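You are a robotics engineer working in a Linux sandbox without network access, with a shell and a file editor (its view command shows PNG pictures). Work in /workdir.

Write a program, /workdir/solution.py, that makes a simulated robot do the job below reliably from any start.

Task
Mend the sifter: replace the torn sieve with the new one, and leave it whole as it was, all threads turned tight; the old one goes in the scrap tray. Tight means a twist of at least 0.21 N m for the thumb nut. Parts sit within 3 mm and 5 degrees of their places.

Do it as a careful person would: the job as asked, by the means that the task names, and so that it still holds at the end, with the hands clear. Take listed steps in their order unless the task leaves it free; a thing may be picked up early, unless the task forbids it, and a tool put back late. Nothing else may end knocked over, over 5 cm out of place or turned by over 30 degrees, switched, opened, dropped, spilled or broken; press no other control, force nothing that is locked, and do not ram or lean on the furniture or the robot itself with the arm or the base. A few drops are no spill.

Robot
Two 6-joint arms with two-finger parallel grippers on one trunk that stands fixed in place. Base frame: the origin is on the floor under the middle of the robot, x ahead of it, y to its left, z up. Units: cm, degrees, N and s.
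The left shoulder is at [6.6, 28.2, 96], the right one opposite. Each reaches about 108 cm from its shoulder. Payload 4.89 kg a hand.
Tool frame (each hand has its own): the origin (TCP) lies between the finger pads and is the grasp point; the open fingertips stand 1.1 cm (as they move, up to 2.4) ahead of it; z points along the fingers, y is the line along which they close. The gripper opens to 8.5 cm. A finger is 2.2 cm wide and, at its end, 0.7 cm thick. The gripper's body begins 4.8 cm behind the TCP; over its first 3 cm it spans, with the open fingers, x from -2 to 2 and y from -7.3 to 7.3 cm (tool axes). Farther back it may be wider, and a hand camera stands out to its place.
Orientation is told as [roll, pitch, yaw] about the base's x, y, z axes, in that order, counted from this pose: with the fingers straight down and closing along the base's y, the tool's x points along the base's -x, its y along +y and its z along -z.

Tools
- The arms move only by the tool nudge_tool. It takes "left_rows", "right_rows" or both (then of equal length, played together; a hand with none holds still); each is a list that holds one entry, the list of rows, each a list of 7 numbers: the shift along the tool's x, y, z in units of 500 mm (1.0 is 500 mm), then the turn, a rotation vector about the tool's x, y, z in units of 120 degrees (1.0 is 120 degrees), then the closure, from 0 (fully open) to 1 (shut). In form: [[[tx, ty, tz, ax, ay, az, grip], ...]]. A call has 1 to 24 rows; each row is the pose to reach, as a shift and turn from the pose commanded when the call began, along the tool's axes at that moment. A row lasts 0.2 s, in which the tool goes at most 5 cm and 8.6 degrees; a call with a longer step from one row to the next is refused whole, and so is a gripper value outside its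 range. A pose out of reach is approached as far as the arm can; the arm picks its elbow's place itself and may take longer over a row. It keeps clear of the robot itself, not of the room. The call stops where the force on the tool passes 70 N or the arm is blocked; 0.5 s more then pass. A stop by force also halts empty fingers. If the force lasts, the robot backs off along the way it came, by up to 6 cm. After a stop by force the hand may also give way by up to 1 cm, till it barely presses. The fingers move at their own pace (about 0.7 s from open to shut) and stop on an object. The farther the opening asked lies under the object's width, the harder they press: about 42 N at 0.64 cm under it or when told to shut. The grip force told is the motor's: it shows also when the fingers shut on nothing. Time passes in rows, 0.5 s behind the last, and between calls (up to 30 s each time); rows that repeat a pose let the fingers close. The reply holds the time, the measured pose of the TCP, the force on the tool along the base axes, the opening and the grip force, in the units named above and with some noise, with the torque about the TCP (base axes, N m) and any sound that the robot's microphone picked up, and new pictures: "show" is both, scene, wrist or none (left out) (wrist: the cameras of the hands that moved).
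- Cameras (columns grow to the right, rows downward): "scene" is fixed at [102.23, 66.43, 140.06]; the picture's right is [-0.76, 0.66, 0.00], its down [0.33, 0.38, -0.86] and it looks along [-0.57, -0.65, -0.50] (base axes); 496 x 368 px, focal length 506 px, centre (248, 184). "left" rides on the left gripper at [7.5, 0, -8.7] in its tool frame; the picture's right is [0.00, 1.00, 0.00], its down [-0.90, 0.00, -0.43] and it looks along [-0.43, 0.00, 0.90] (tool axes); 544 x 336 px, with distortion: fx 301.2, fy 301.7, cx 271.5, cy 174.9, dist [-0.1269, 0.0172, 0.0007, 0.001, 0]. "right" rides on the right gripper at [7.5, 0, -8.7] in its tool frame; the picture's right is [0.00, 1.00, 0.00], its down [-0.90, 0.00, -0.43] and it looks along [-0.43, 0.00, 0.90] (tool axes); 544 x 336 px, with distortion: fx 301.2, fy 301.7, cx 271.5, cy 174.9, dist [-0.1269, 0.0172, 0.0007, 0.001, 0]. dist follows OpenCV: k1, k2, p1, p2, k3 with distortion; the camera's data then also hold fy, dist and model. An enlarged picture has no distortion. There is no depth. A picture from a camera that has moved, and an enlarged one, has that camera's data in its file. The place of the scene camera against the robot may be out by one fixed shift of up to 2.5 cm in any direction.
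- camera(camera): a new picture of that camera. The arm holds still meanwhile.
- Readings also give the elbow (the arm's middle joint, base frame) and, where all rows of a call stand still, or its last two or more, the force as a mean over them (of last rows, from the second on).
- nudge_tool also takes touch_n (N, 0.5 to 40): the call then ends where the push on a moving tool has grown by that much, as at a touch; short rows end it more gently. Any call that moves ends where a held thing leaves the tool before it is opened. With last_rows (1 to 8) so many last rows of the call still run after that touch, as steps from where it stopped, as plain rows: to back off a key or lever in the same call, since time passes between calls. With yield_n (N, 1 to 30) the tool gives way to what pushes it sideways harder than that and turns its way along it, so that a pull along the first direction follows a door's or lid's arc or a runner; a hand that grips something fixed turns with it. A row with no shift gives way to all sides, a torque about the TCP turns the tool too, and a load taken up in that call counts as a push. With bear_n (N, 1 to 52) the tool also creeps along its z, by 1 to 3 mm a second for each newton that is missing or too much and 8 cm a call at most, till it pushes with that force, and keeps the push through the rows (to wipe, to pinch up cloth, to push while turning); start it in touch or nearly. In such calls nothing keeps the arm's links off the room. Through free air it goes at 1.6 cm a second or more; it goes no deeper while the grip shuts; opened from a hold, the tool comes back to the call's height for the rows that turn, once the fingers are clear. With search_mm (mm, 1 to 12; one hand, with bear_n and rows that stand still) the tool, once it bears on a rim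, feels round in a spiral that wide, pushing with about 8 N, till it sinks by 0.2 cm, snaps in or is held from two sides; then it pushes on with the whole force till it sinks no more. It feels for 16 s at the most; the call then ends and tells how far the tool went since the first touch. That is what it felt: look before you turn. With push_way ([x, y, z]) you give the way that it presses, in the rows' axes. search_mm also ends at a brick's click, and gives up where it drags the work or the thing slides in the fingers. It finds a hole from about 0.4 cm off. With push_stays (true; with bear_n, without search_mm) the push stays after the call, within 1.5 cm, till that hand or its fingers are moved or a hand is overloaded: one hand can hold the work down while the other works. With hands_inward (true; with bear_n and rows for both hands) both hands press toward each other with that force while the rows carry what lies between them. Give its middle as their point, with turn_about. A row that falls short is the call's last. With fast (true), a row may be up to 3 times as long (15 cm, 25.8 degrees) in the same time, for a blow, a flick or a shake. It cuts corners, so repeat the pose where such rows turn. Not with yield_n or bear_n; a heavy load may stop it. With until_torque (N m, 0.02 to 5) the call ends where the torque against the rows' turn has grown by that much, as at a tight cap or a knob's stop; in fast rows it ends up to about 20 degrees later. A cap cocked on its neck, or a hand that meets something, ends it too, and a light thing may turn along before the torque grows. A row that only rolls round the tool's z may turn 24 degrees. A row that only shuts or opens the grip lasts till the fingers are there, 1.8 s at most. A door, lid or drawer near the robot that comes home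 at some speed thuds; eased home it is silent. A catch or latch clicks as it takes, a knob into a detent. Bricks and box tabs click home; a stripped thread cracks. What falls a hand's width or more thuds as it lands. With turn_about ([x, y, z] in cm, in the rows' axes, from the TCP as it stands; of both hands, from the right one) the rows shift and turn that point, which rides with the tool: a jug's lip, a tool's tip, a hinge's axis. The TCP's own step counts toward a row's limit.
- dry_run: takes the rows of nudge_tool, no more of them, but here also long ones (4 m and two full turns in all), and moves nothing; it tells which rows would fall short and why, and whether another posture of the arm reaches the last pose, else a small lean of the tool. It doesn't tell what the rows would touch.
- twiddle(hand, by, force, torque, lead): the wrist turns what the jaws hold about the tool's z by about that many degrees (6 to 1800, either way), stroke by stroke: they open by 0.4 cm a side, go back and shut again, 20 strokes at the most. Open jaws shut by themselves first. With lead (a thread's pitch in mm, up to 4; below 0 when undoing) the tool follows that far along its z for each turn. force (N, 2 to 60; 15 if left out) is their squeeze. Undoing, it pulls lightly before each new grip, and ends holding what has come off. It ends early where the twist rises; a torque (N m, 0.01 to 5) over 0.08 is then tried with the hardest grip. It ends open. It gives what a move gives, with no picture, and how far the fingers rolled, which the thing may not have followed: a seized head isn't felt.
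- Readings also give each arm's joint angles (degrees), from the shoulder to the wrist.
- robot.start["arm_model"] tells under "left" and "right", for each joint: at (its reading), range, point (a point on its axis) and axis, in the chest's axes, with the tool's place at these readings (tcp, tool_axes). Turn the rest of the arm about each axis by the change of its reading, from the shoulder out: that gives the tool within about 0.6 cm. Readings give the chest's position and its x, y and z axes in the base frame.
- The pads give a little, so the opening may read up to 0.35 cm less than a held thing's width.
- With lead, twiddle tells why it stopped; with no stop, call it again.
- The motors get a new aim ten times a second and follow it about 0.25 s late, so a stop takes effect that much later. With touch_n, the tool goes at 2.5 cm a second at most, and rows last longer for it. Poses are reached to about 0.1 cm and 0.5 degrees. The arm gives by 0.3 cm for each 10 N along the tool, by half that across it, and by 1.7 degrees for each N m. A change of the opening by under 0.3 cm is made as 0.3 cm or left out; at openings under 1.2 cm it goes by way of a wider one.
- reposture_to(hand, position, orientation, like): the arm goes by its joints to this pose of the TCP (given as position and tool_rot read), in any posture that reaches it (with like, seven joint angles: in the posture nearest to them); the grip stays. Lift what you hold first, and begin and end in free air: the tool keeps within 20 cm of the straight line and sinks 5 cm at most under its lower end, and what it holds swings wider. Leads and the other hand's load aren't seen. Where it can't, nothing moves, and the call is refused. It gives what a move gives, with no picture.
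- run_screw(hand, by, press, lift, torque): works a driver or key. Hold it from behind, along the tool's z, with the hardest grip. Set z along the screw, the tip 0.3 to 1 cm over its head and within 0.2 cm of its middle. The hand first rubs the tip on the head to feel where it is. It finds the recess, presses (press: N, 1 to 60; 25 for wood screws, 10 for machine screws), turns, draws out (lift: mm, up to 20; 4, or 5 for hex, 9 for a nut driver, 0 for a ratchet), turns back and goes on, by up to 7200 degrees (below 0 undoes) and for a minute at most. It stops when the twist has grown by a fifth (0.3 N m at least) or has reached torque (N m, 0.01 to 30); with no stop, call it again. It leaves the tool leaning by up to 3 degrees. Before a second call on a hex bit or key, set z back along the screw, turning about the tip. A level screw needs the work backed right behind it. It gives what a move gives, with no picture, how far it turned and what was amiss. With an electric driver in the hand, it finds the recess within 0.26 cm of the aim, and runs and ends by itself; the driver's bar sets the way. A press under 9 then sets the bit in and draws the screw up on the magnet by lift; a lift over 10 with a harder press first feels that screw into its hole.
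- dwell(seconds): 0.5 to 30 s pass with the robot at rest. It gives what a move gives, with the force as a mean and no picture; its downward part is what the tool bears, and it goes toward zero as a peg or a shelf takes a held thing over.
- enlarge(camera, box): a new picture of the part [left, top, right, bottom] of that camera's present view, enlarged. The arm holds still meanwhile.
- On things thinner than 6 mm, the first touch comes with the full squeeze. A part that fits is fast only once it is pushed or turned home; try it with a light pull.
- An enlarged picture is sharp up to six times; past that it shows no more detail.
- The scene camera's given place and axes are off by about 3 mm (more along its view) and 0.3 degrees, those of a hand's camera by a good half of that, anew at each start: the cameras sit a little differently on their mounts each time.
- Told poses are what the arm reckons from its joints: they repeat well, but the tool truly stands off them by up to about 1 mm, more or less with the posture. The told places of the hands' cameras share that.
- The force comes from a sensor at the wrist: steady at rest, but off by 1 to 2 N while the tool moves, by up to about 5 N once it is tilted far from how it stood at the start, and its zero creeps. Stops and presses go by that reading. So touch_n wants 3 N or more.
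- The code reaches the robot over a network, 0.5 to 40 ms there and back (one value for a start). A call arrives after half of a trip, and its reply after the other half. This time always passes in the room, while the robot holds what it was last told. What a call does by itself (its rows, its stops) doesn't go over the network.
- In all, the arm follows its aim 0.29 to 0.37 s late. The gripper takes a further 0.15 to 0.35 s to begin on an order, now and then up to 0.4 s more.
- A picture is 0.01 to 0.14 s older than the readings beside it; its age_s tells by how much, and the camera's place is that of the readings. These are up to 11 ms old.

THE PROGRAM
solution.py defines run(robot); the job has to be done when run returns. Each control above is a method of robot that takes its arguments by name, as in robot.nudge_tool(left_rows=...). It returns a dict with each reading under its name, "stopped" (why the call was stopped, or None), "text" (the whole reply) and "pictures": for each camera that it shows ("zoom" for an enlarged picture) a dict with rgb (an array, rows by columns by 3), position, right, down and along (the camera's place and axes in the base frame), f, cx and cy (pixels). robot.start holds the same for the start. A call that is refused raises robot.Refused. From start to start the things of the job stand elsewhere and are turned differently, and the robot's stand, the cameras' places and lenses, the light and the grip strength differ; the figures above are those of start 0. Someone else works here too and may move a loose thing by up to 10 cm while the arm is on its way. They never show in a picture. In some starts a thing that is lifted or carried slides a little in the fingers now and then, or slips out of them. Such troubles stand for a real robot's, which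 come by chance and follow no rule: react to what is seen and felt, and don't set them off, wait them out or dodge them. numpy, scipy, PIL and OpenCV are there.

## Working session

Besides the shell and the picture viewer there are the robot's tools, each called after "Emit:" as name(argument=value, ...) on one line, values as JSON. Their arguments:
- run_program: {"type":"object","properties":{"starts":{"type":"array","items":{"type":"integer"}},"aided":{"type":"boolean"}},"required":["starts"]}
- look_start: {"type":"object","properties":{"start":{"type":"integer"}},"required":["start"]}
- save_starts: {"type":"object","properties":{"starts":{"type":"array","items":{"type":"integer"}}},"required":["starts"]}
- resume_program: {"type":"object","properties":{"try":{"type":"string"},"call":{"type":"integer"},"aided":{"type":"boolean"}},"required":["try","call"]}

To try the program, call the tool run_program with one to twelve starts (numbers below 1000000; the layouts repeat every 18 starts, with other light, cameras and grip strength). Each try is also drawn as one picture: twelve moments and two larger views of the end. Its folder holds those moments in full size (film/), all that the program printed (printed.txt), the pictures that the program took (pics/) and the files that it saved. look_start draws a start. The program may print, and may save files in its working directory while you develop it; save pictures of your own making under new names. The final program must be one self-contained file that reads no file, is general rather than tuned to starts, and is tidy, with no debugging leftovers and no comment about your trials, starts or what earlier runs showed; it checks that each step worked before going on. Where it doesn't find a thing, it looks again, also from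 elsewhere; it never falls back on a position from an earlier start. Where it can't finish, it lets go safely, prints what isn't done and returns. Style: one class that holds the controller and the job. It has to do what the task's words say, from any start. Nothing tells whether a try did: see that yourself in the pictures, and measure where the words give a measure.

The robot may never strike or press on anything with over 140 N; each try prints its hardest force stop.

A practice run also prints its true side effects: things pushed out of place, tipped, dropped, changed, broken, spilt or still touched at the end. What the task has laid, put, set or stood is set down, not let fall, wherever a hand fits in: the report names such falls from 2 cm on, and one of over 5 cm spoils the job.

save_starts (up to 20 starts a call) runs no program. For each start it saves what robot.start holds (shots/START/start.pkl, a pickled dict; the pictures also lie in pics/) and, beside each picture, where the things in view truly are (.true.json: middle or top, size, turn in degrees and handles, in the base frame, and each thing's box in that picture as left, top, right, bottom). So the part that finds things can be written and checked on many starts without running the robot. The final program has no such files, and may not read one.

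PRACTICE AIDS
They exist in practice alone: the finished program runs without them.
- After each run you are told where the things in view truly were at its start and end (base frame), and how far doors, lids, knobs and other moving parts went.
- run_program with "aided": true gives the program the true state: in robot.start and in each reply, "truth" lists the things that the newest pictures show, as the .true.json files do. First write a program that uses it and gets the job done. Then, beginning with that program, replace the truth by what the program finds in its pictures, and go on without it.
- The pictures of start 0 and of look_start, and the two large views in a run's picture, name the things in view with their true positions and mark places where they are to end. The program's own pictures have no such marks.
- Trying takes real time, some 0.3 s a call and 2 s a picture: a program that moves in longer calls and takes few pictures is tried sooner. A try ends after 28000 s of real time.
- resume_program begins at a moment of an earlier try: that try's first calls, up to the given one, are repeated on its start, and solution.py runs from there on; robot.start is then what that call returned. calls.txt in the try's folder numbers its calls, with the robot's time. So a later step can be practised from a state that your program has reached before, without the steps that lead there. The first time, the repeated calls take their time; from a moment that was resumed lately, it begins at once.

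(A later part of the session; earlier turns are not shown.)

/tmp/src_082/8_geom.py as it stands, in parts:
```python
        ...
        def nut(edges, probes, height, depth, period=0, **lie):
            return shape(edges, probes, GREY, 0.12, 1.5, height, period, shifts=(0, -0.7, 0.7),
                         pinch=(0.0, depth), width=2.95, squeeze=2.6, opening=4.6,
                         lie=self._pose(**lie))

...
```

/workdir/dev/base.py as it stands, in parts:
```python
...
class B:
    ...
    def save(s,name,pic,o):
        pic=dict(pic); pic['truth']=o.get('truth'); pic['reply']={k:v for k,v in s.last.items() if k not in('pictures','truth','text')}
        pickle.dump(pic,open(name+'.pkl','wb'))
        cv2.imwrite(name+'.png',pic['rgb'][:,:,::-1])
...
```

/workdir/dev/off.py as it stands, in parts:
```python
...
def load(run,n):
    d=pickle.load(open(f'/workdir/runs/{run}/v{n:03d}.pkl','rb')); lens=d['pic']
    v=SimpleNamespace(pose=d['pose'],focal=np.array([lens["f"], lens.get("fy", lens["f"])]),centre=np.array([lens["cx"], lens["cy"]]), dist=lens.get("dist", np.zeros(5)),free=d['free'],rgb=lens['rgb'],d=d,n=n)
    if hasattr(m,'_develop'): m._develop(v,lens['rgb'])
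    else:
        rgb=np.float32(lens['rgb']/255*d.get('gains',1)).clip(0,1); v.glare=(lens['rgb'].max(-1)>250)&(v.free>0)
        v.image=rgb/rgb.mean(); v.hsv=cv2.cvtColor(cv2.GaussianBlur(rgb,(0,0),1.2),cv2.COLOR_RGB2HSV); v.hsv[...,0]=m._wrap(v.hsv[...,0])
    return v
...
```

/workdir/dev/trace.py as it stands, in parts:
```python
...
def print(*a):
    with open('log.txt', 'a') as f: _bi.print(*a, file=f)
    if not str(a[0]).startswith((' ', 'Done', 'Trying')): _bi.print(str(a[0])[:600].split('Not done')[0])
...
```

View /workdir/runs/087_start677092/film.png

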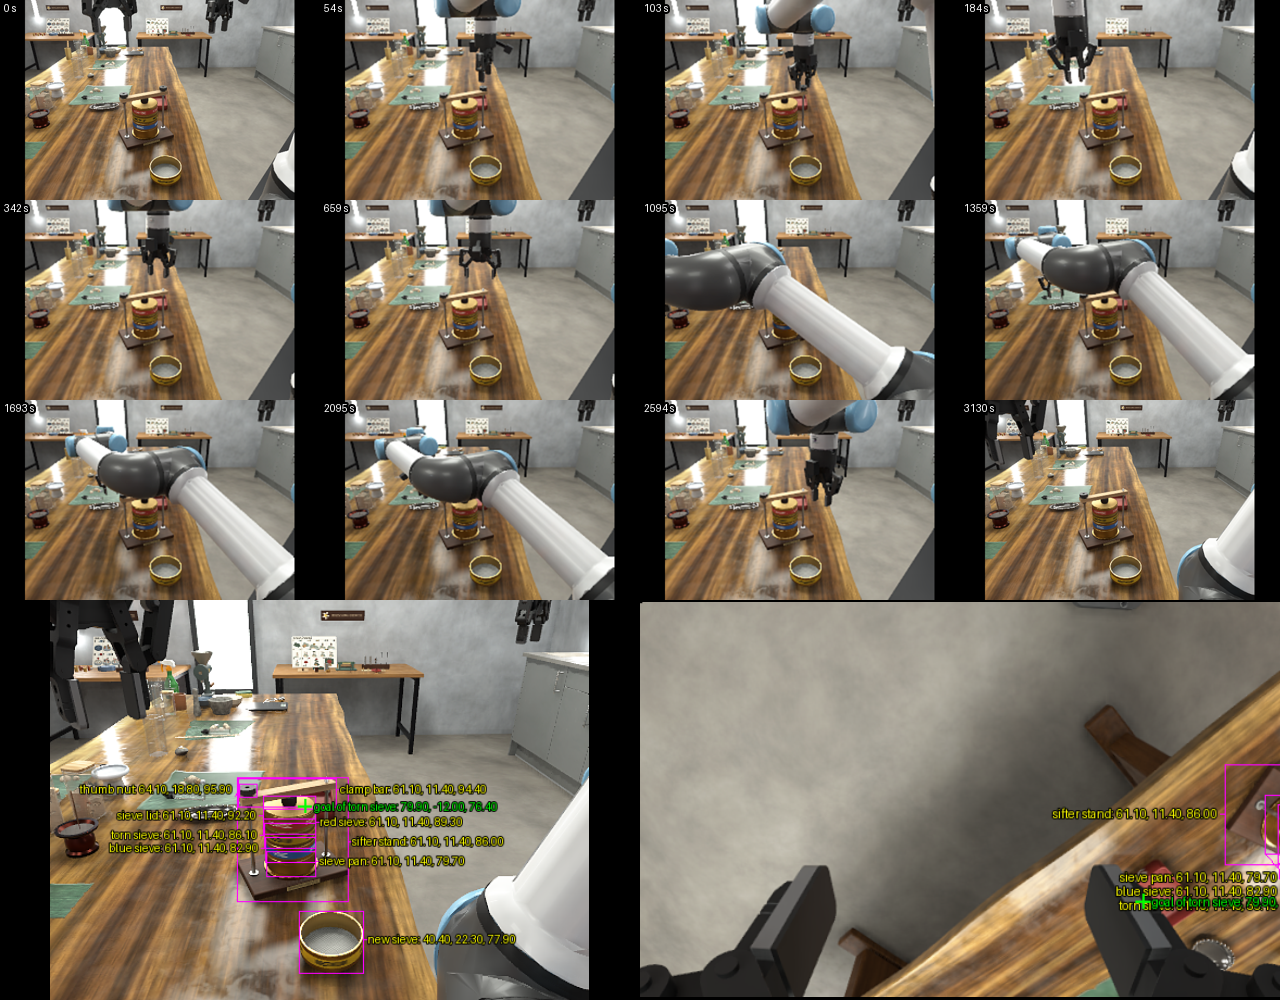

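```bash
cd /workdir && python - <<'E'
import json,glob,os
import numpy as np
s='runs/087_start677092'
L=[l.split() for l in open(f'{s}/calls.txt') if l[0].isdigit()]
pc=[(int(l[0]),float(l[1])) for l in L if l[3]!='nudge_tool']
fs=[f for f in sorted(glob.glob(f'{s}/pics/*.png'),key=lambda f:int(os.path.basename(f).split('_')[0])) if not os.path.basename(f).startswith('000')]
from PIL import Image
out=[]
for (c,t),f in list(zip(pc,fs))[12:75]:
    j=json.load(open(f[:-3]+'json')); p=np.array(j['position']); a=np.array(j['along']); im=Image.open(f)
    r=a+np.array(j['right'])*(im.width/2-j['cx'])/j['f']+np.array(j['down'])*(im.height/2-j['cy'])/j['f']
    out.append('%d %.0fs %s cam%s at%s'%(c,t,os.path.basename(f)[:-4],np.round(p).astype(int).tolist(),np.round(p+r*(77.6-p[2])/r[2])[:2].astype(int).tolist()))
print('\n'.join(out)); print(len(pc))
E
```

```text
28 64s 037_zoom cam[63, 7, 111] at[53, 1]
30 65s 039_zoom cam[66, 4, 109] at[48, 5]
38 80s 050_zoom cam[66, 3, 107] at[45, 5]
44 92s 058_zoom cam[66, 3, 107] at[45, 5]
50 103s 066_zoom cam[66, 3, 107] at[45, 5]
56 114s 073_zoom cam[66, 3, 107] at[45, 5]
62 125s 081_zoom cam[65, 3, 107] at[45, 5]
69 138s 089_zoom cam[66, 3, 107] at[45, 5]
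81 157s 104_left cam[59, 24, 114] at[43, 30]
83 184s 107_zoom cam[61, 26, 117] at[48, 10]
86 206s 111_zoom cam[58, 28, 117] at[51, 10]
88 223s 114_zoom cam[60, 31, 107] at[33, -20]
90 226s 116_zoom cam[55, 33, 116] at[55, 1]
92 229s 118_zoom cam[55, 33, 116] at[51, 1]
94 233s 120_zoom cam[54, 33, 116] at[55, 1]
96 235s 123_left cam[60, 27, 116] at[47, 15]
98 267s 126_zoom cam[69, 23, 117] at[64, 19]
100 277s 128_zoom cam[63, 22, 117] at[69, 21]
102 284s 131_zoom cam[35, 22, 97] at[42, 19]
104 293s 133_zoom cam[43, 16, 97] at[42, 19]
106 303s 136_zoom cam[39, 17, 97] at[39, 20]
109 321s 140_zoom cam[41, 23, 97] at[39, 21]
111 326s 142_zoom cam[60, 2, 110] at[57, -1]
113 332s 144_zoom cam[54, 1, 110] at[60, -1]
115 335s 146_zoom cam[55, 5, 113] at[60, 3]
117 342s 149_zoom cam[59, 1, 113] at[58, 5]
120 351s 152_left cam[57, 24, 124] at[41, 10]
122 383s 155_zoom cam[43, 21, 96] at[41, 19]
124 403s 157_zoom cam[37, 20, 96] at[40, 19]
126 421s 160_zoom cam[60, 21, 109] at[64, 20]
128 442s 162_zoom cam[64, 16, 109] at[64, 19]
130 455s 165_zoom cam[63, 16, 110] at[62, 20]
133 473s 168_zoom cam[65, 22, 110] at[61, 18]
135 489s 171_zoom cam[66, 21, 109] at[65, 20]
137 502s 173_zoom cam[58, 13, 109] at[64, 20]
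139 504s 175_zoom cam[62, 20, 109] at[65, 19]
141 517s 178_zoom cam[66, 16, 109] at[65, 18]
144 532s 181_left cam[57, 24, 124] at[41, 10]
146 564s 184_zoom cam[66, 21, 109] at[64, 20]
148 576s 186_zoom cam[59, 16, 109] at[64, 20]
150 586s 188_left cam[32, 40, 129] at[55, 40]
152 619s 191_zoom cam[56, 24, 109] at[60, 24]
154 624s 193_zoom cam[62, 21, 99] at[60, 24]
156 626s 195_zoom cam[58, 24, 99] at[51, 24]
159 634s 198_zoom cam[58, 26, 109] at[52, 25]
161 636s 200_zoom cam[60, 28, 109] at[59, 25]
163 641s 202_zoom cam[51, 21, 109] at[59, 25]
165 642s 204_zoom cam[59, 23, 109] at[62, 23]
167 647s 206_zoom cam[64, 20, 104] at[62, 23]
169 650s 208_zoom cam[59, 7, 112] at[57, 12]
172 662s 212_zoom cam[59, 13, 112] at[57, 8]
174 664s 214_zoom cam[61, 14, 115] at[50, 13]
176 671s 216_zoom cam[52, 13, 115] at[58, 13]
178 683s 218_zoom cam[36, 24, 97] at[44, 24]
180 688s 220_zoom cam[45, 21, 97] at[44, 24]
182 697s 223_zoom cam[58, 19, 100] at[60, 24]
185 706s 226_zoom cam[61, 27, 109] at[60, 25]
187 708s 228_zoom cam[50, 20, 114] at[63, 6]
189 727s 230_zoom cam[51, 20, 114] at[60, 5]
191 745s 233_zoom cam[54, 15, 109] at[65, 19]
193 758s 235_zoom cam[54, 16, 109] at[65, 18]
195 767s 237_zoom cam[58, 13, 109] at[65, 17]
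197 771s 239_zoom cam[57, 14, 109] at[65, 17]
304
```

```bash
cd /workdir && sed -n '68,86p' runs/087_start677092/calls.txt | tr '\n' ';'; python - <<'E'
from PIL import Image
import glob
s='runs/087_start677092/pics/'
fs=['089_zoom','104_left','107_zoom','114_zoom','123_left','140_zoom','152_left','193_zoom','195_zoom']
M=Image.new('RGB',(1260,840))
for i,f in enumerate(fs): M.paste(Image.open(s+f+'.png').convert('RGB').resize((420,280)),(i%3*420,i//3*280))
M.save('pics/a1.png')
E
```

```text
68 137.8 s nudge_tool;69 137.8 s enlarge;70 138.9 s nudge_tool;71 140.7 s nudge_tool;72 144.2 s nudge_tool;73 145.6 s nudge_tool;74 147.0 s nudge_tool;75 148.5 s nudge_tool;76 149.9 s nudge_tool;77 151.1 s nudge_tool;78 152.5 s nudge_tool;79 155.3 s nudge_tool;80 157.4 s nudge_tool;81 157.4 s camera;82 184.2 s nudge_tool;83 184.2 s enlarge;84 202.4 s nudge_tool;85 205.6 s nudge_tool;86 205.6 s enlarge;
```

View /workdir/pics/a1.png

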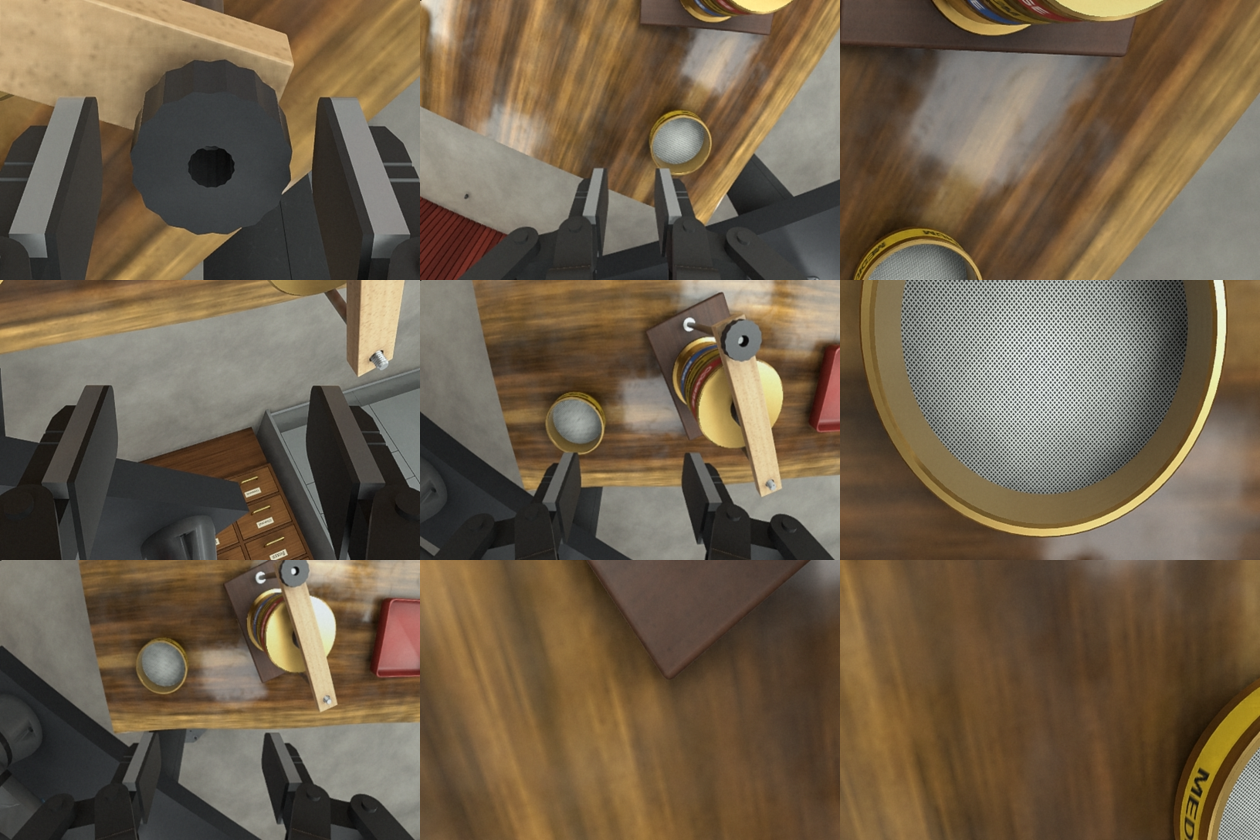

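```bash
cd /workdir && python - <<'E'
import json,glob,os
import numpy as np
from PIL import Image, ImageDraw
s='runs/087_start677092'
L=[l.split() for l in open(f'{s}/calls.txt') if l[0].isdigit()]
pc=[(int(l[0]),float(l[1])) for l in L if l[3]!='nudge_tool']
fs=[f for f in sorted(glob.glob(f'{s}/pics/*.png'),key=lambda f:int(os.path.basename(f).split('_')[0])) if not os.path.basename(f).startswith('000')]
# the last close look before each new wide search picture
sel=[i-1 for i in range(21,len(fs)) if 'zoom' not in fs[i] and 'zoom' in fs[i-1]]+[len(fs)-1]
print(len(sel),[pc[i][0] for i in sel])
M=Image.new('RGB',(1280,160*((len(sel)+5)//6)))
for k,i in enumerate(sel):
    im=Image.open(fs[i]).convert('RGB').resize((212,160)); ImageDraw.Draw(im).text((2,2),str(pc[i][0]),fill='lime'); M.paste(im,(k%6*213,k//6*160))
M.save('pics/a1.png')
E
```

```text
23 [94, 117, 141, 148, 220, 235, 275, 290, 302, 319, 323, 376, 430, 437, 441, 499, 511, 518, 545, 590, 621, 649, 693]
```

View /workdir/pics/a1.png

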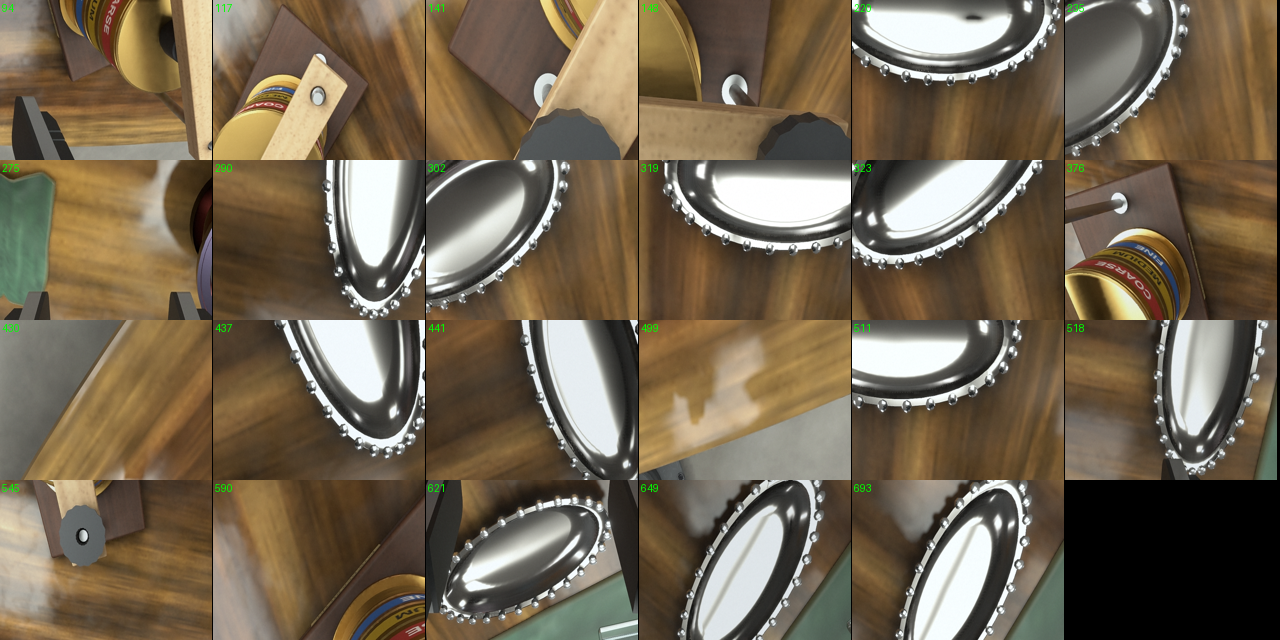

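```bash
cd /workdir; python - <<'E'
import glob,re,collections
C=collections.Counter(); n=0; fails=[]
for d in sorted(glob.glob('runs/*')):
    k=int(d[5:8])
    if k not in (49,50,53,54,55,63,75,78,79,82,86,87): continue
    f=d+'/log.txt'
    try: L=open(f).read()
    except Exception: L=open(d+'/printed.txt').read()
    n+=1
    s=re.findall(r'Trying again to (.*?): the (.*?) has slipped',L)
    for a,b in s: C[a.split(' the ')[0]+' '+b.split()[-1]]+=1
    if 'Giving' in L: fails.append((d,re.findall(r'Trying again to (.*)',L)[:4]))
    if any('nut' in b for a,b in s):
        print(d[5:],[a for a,b in s]); 
        for m in re.finditer(r'FOUND (\w+ nut.*)',L): print('      ',m[1][:150])
print(n,C); print(fails)
E
cat dev/stress.py | head -60
```

```text
049_start7004 ['put on the clamp bar', 'put on the clamp bar', 'screw the second nut tight']
050_start7018 ['screw the first nut tight']
053_start8003 ['take off the clamp bar', 'screw the first nut tight']
       first nut nut <63.06 8.59 77.60|0.0 0.0 0.0> views 92-93 47s 
063_start9008 ['screw the second nut tight']
063_start9010 ['unscrew the second nut', 'screw the second nut tight']
078_start9016 ['put on the clamp bar', 'screw on the second nut']
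082_start9029 ['screw on the second nut', 'screw on the second nut', 'screw on the second nut']
087_start677092 ['unscrew the first nut']
126 Counter({'put on bar': 5, 'screw nut': 5, 'put on lid': 4, 'put on sieve': 4, 'screw on nut': 4, 'take off bar': 2, 'unscrew nut': 2, 'take off lid': 1})
[('runs/050_start7018', ['put on the lid: the lid is not where it was', 'screw the first nut tight: the first nut has slipped out of the fingers', 'screw the first nut tight: the first nut is not where it was seen', 'screw the first nut tight: the first nut is not where it was seen']), ('runs/087_start677092', ['unscrew the first nut: the first nut has slipped out of the fingers', 'unscrew the first nut: the first nut is not where it was', 'unscrew the first nut: the first nut is not where it was', 'unscrew the first nut: no grip suits the first nut and its spot'])]

# ======== dev only: practise the recovery by letting parts go on the way ========
class _S(_R):
    budget = None; drops = 0
    def __getattr__(s, n):
        call = _R.__getattr__(s, n)
        if n != 'nudge_tool': return call
        def c(**k):
            m = s.m
            if m.held and s.budget is not None:
                rows = k[[x for x in k if x.endswith('_rows')][0]][0]; prev = np.zeros(3)
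                for i, r in enumerate(rows):
                    s.budget -= norm(np.array(r[:3]) - prev) * 50; prev = np.array(r[:3])
                    if s.budget < 0:
                        del rows[i + 1:]; rows += [list(rows[-1]), list(rows[-1])][:24 - len(rows)]
                        for q in rows[i:]: q[6] = max(0, 1 - (m.held.shape.width + 1.0) / 8.5)
                        print('  DROP', m.held.name, 'c%d' % s.calls); s.budget = None; s.drops += 1; break
            return call(**k)
        return c
_ot = SifterMender._take
def _take(m, part, grip):
    r = m.robot; _ot(m, part, grip)
    p = (0.55 if 'nut' in part.name else 0.2) * r.on * (r.drops < 6)
    r.budget = 1.0 + r.rng.exponential(10) if r.rng.random() < p else None
SifterMender._take = _take
_pr = print; _MS = []
def print(*a):
    _pr(*a)
    if str(a[0]).startswith('Trying'):
        _MS.append(a[0])
        if len(_MS) >= 5 and len(set(_MS[-5:])) == 1 and 'slipped' not in a[0]: _MS.clear(); raise RuntimeError('dev: looping')
def run(robot):
    r = _S(robot); m = r.m = SifterMender(r); where = robot.start['pictures']['scene']['position']
    r.rng = np.random.default_rng(int(robot.start['pictures']['scene']['rgb'].sum()))
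    r.on = True
    try: m.run()
    except Exception: print(_tb.format_exc())
    _TR.update(room=m.table_room); _pk.dump(_TR, open('trace.pkl', 'wb'))
```

```bash
cd /workdir && ls dev; cat dev/show.py | head -50; grep -l 'FOUND \(first\|second\) nut' runs/*/log.txt | wc -l; grep -h 'FOUND \(first\|second\) nut' runs/*/log.txt | wc -l; grep -c 'FOUND \(first\|second\) nut' runs/*/log.txt | grep -v ':0' | tr '\n' ' ' | sed 's#runs/##g; s#/log.txt##g'; nproc
```

```text
a1.py
a2.py
a3.py
a4.py
ask.py
base.py
bench.py
bench_mk.py
crop.py
cs.py
e1.py
e2.py
e3.py
e4.py
e5.py
e6.py
e7.py
ed.py
evalg.py
fnd.py
kin.py
mkx.sh
mock.py
off.py
reask.py
redo.py
regl.py
rep.py
show.py
st.py
stress.py
t1.py
tops.py
tr.sh
trace.py
tt.py
x.py
x_nest.py
"""show.py run:n,n ... : logged views with a fresh fit"""
from off import *
ims=[]
for a in sys.argv[1:]:
    run,sel=a.split(':'); D={}
    for d in dets(run): D.setdefault(d[0],d)
    G={v.n:(v,sh,p) for v,sh,p in gauges(run)}
    for n in map(int,sel.split(',')):
        v=load(run,n); m.arm=SimpleNamespace(correction=np.eye(4) if v.d['cal'] else None)
        if n in D:
            _,sh,near,reach,r=D[n]; s=m.shapes[sh]; ns['GLIMPSED']=.3; r=m._detect(v,s,near,reach)[:1 if reach<3 else 3]; it=[(s,p,q) for p,q in r] or [(s,near,0)]
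        else:
            _,sh,p=G[n]; s=m.shapes[sh]; it=[(s,*m._fit(v,s,p,(0.3, 0.1, 0.3, 1.5, 4.0, 1.0)))]
        ims.append(draw(v,it,1,f'{run[-3:]} {n} {sh}'))
grid(ims,3,'pics/a1.png',(600,450))
38
202
021_start1082:1 022_start1082:1 023_start1082:16 024_start1082:9 033_start3009:1 035_start2024:14 037_start3028:1 037_start3032:2 048_start3034:1 048_start3035:6 048_start3036:1 048_start3038:1 051_start4001:7 051_start4002:5 051_start4003:2 051_start4004:4 051_start4005:14 051_start4006:6 051_start4007:13 051_start4008:4 051_start4009:15 051_start4011:14 052_start4012:6 052_start4013:21 052_start4014:2 052_start4015:8 052_start4016:4 052_start4017:4 052_start4018:2 052_start4019:2 052_start4021:2 052_start4022:2 052_start4023:6 053_start8003:1 053_start8008:1 055_start8040:1 074_start8029:1 086_start4018:1 2
```

```bash
cd /workdir && cmp solution.py /tmp/solution_082.py && echo identical && wc -l solution.py && python -m py_compile solution.py && echo compiles && grep -nE "open\(|pickle|imwrite|imread|truth|\.json|np\.load|np\.save" solution.py; grep -nE "^(class|def|import|from) " solution.py; ls runs | tail -15
```

```text
identical
1468 solution.py
compiles
8:import itertools
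9:import math
10:from types import SimpleNamespace
12:import cv2
13:import numpy as np
14:from numpy.linalg import inv, norm
15:from scipy.optimize import least_squares
16:from scipy.spatial.transform import Rotation
72:class SifterMender:
1467:def run(robot):
086_start4018
086_start8019
086_start8027
087_start120037
087_start134147
087_start22736
087_start231448
087_start245558
087_start342859
087_start454270
087_start565681
087_start677092
087_start788503
087_start899914
087_start911325
```

```bash
cd /workdir && for d in runs/087*; do echo "== $d"; cat $d/printed.txt | tail -8; done; ls runs/087_start245558
```

```text
== runs/087_start120037
Trying again to put on the upper sieve: the upper sieve is not where it was
Done: put on the upper sieve
Done: put on the lid
Done: put on the clamp bar
Done: screw on the first nut
Done: screw on the second nut
Done: retighten the first nut
Done: retighten the second nut
== runs/087_start134147
Done: put on the new sieve
Done: put on the upper sieve
Done: put on the lid
Done: put on the clamp bar
Done: screw on the first nut
Done: screw on the second nut
Done: retighten the first nut
Done: retighten the second nut
== runs/087_start22736
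Done: put on the upper sieve
Trying again to put on the lid: the lid is not where it was
Done: put on the lid
Done: put on the clamp bar
Done: screw on the first nut
Done: screw on the second nut
Done: retighten the first nut
Done: retighten the second nut
== runs/087_start231448
Done: put on the new sieve
Done: put on the upper sieve
Done: put on the lid
Done: put on the clamp bar
Done: screw on the first nut
Done: screw on the second nut
Done: retighten the first nut
Done: retighten the second nut
== runs/087_start245558
Done: put on the new sieve
Done: put on the upper sieve
Done: put on the lid
Done: put on the clamp bar
Done: screw on the first nut
Done: screw on the second nut
Done: retighten the first nut
Done: retighten the second nut
== runs/087_start342859
Done: put on the new sieve
Done: put on the upper sieve
Done: put on the lid
Done: put on the clamp bar
Done: screw on the first nut
Done: screw on the second nut
Done: retighten the first nut
Done: retighten the second nut
== runs/087_start454270
Done: put on the new sieve
Done: put on the upper sieve
Done: put on the lid
Done: put on the clamp bar
Done: screw on the first nut
Done: screw on the second nut
Done: retighten the first nut
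Done: retighten the second nut
== runs/087_start565681
Done: put on the new sieve
Done: put on the upper sieve
Done: put on the lid
Done: put on the clamp bar
Done: screw on the first nut
Done: screw on the second nut
Done: retighten the first nut
Done: retighten the second nut
== runs/087_start677092
Trying again to unscrew the first nut: no grip suits the first nut and its spot
Trying again to unscrew the first nut: no grip suits the first nut and its spot
Trying again to unscrew the first nut: no grip suits the first nut and its spot
Trying again to unscrew the first nut: no grip suits the first nut and its spot
Trying again to unscrew the first nut: the fingers have missed the first nut
Trying again to unscrew the first nut: the fingers have missed the first nut
Trying again to unscrew the first nut: the fingers have missed the first nut
Giving up: could not unscrew the first nut. Not done: unscrew the first nut; unscrew the second nut; take off the clamp bar; take off the lid; take off the upper sieve; put the torn sieve in the tray; put on the new sieve; put on the upper sieve; put on the lid; put on the clamp bar; screw on the first nut; screw on the second nut; retighten the first nut; retighten the second nut
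== runs/087_start788503
Done: put on the new sieve
Done: put on the upper sieve
Done: put on the lid
Done: put on the clamp bar
Done: screw on the first nut
Done: screw on the second nut
Done: retighten the first nut
Done: retighten the second nut
== runs/087_start899914
Done: put on the new sieve
Done: put on the upper sieve
Done: put on the lid
Done: put on the clamp bar
Done: screw on the first nut
Done: screw on the second nut
Done: retighten the first nut
Done: retighten the second nut
== runs/087_start911325
Done: put on the new sieve
Done: put on the upper sieve
Done: put on the lid
Done: put on the clamp bar
Done: screw on the first nut
Done: screw on the second nut
Done: retighten the first nut
Done: retighten the second nut
calls.txt
film
film.png
pics
printed.txt
solution.py
```

```bash
cd /workdir && for d in runs/082_* runs/087_*; do cmp -s $d/solution.py solution.py && s=same || s=DIFF; echo "== $d [$s] done=$(grep -c '^Done' $d/printed.txt)"; grep -v '^Done' $d/printed.txt | cut -c1-130 | uniq -c; done
```

```text
== runs/082_start9024 [same] done=15
      2 Trying again to put on the upper sieve: the upper sieve does not go home
== runs/082_start9025 [same] done=15
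== runs/082_start9026 [same] done=15
      1 Trying again to put on the lid: the lid has slipped out of the fingers
== runs/082_start9027 [same] done=15
== runs/082_start9028 [same] done=15
== runs/082_start9029 [same] done=15
      1 Trying again to put on the lid: the lid is not where it was
      2 Trying again to screw on the second nut: the second nut has slipped out of the fingers
      2 Trying again to screw on the second nut: the second nut had to be turned over
      1 Trying again to screw on the second nut: the second nut has slipped out of the fingers
== runs/082_start9030 [same] done=15
== runs/082_start9031 [same] done=15
== runs/082_start9032 [same] done=15
== runs/082_start9033 [same] done=15
== runs/082_start9034 [same] done=15
== runs/082_start9035 [same] done=15
      1 Trying again to put the torn sieve in the tray: the torn sieve lies too askew in the fingers
      2 Trying again to put the torn sieve in the tray: the sieve does not reach the floor of the tray
== runs/087_start120037 [same] done=15
      1 Trying again to put on the new sieve: the new sieve does not go home
      1 Trying again to put on the upper sieve: the upper sieve is not where it was
== runs/087_start134147 [same] done=15
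== runs/087_start22736 [same] done=15
      1 Trying again to put on the lid: the lid is not where it was
== runs/087_start231448 [same] done=15
== runs/087_start245558 [same] done=15
== runs/087_start342859 [same] done=15
== runs/087_start454270 [same] done=15
== runs/087_start565681 [same] done=15
== runs/087_start677092 [same] done=1
      1 Trying again to unscrew the first nut: the first nut has slipped out of the fingers
      2 Trying again to unscrew the first nut: the first nut is not where it was
      9 Trying again to unscrew the first nut: no grip suits the first nut and its spot
      3 Trying again to unscrew the first nut: the fingers have missed the first nut
      1 Giving up: could not unscrew the first nut. Not done: unscrew the first nut; unscrew the second nut; take off the clamp bar; take 
== runs/087_start788503 [same] done=15
== runs/087_start899914 [same] done=15
== runs/087_start911325 [same] done=15
      1 Trying again to put on the new sieve: the new sieve has slipped out of the fingers
```

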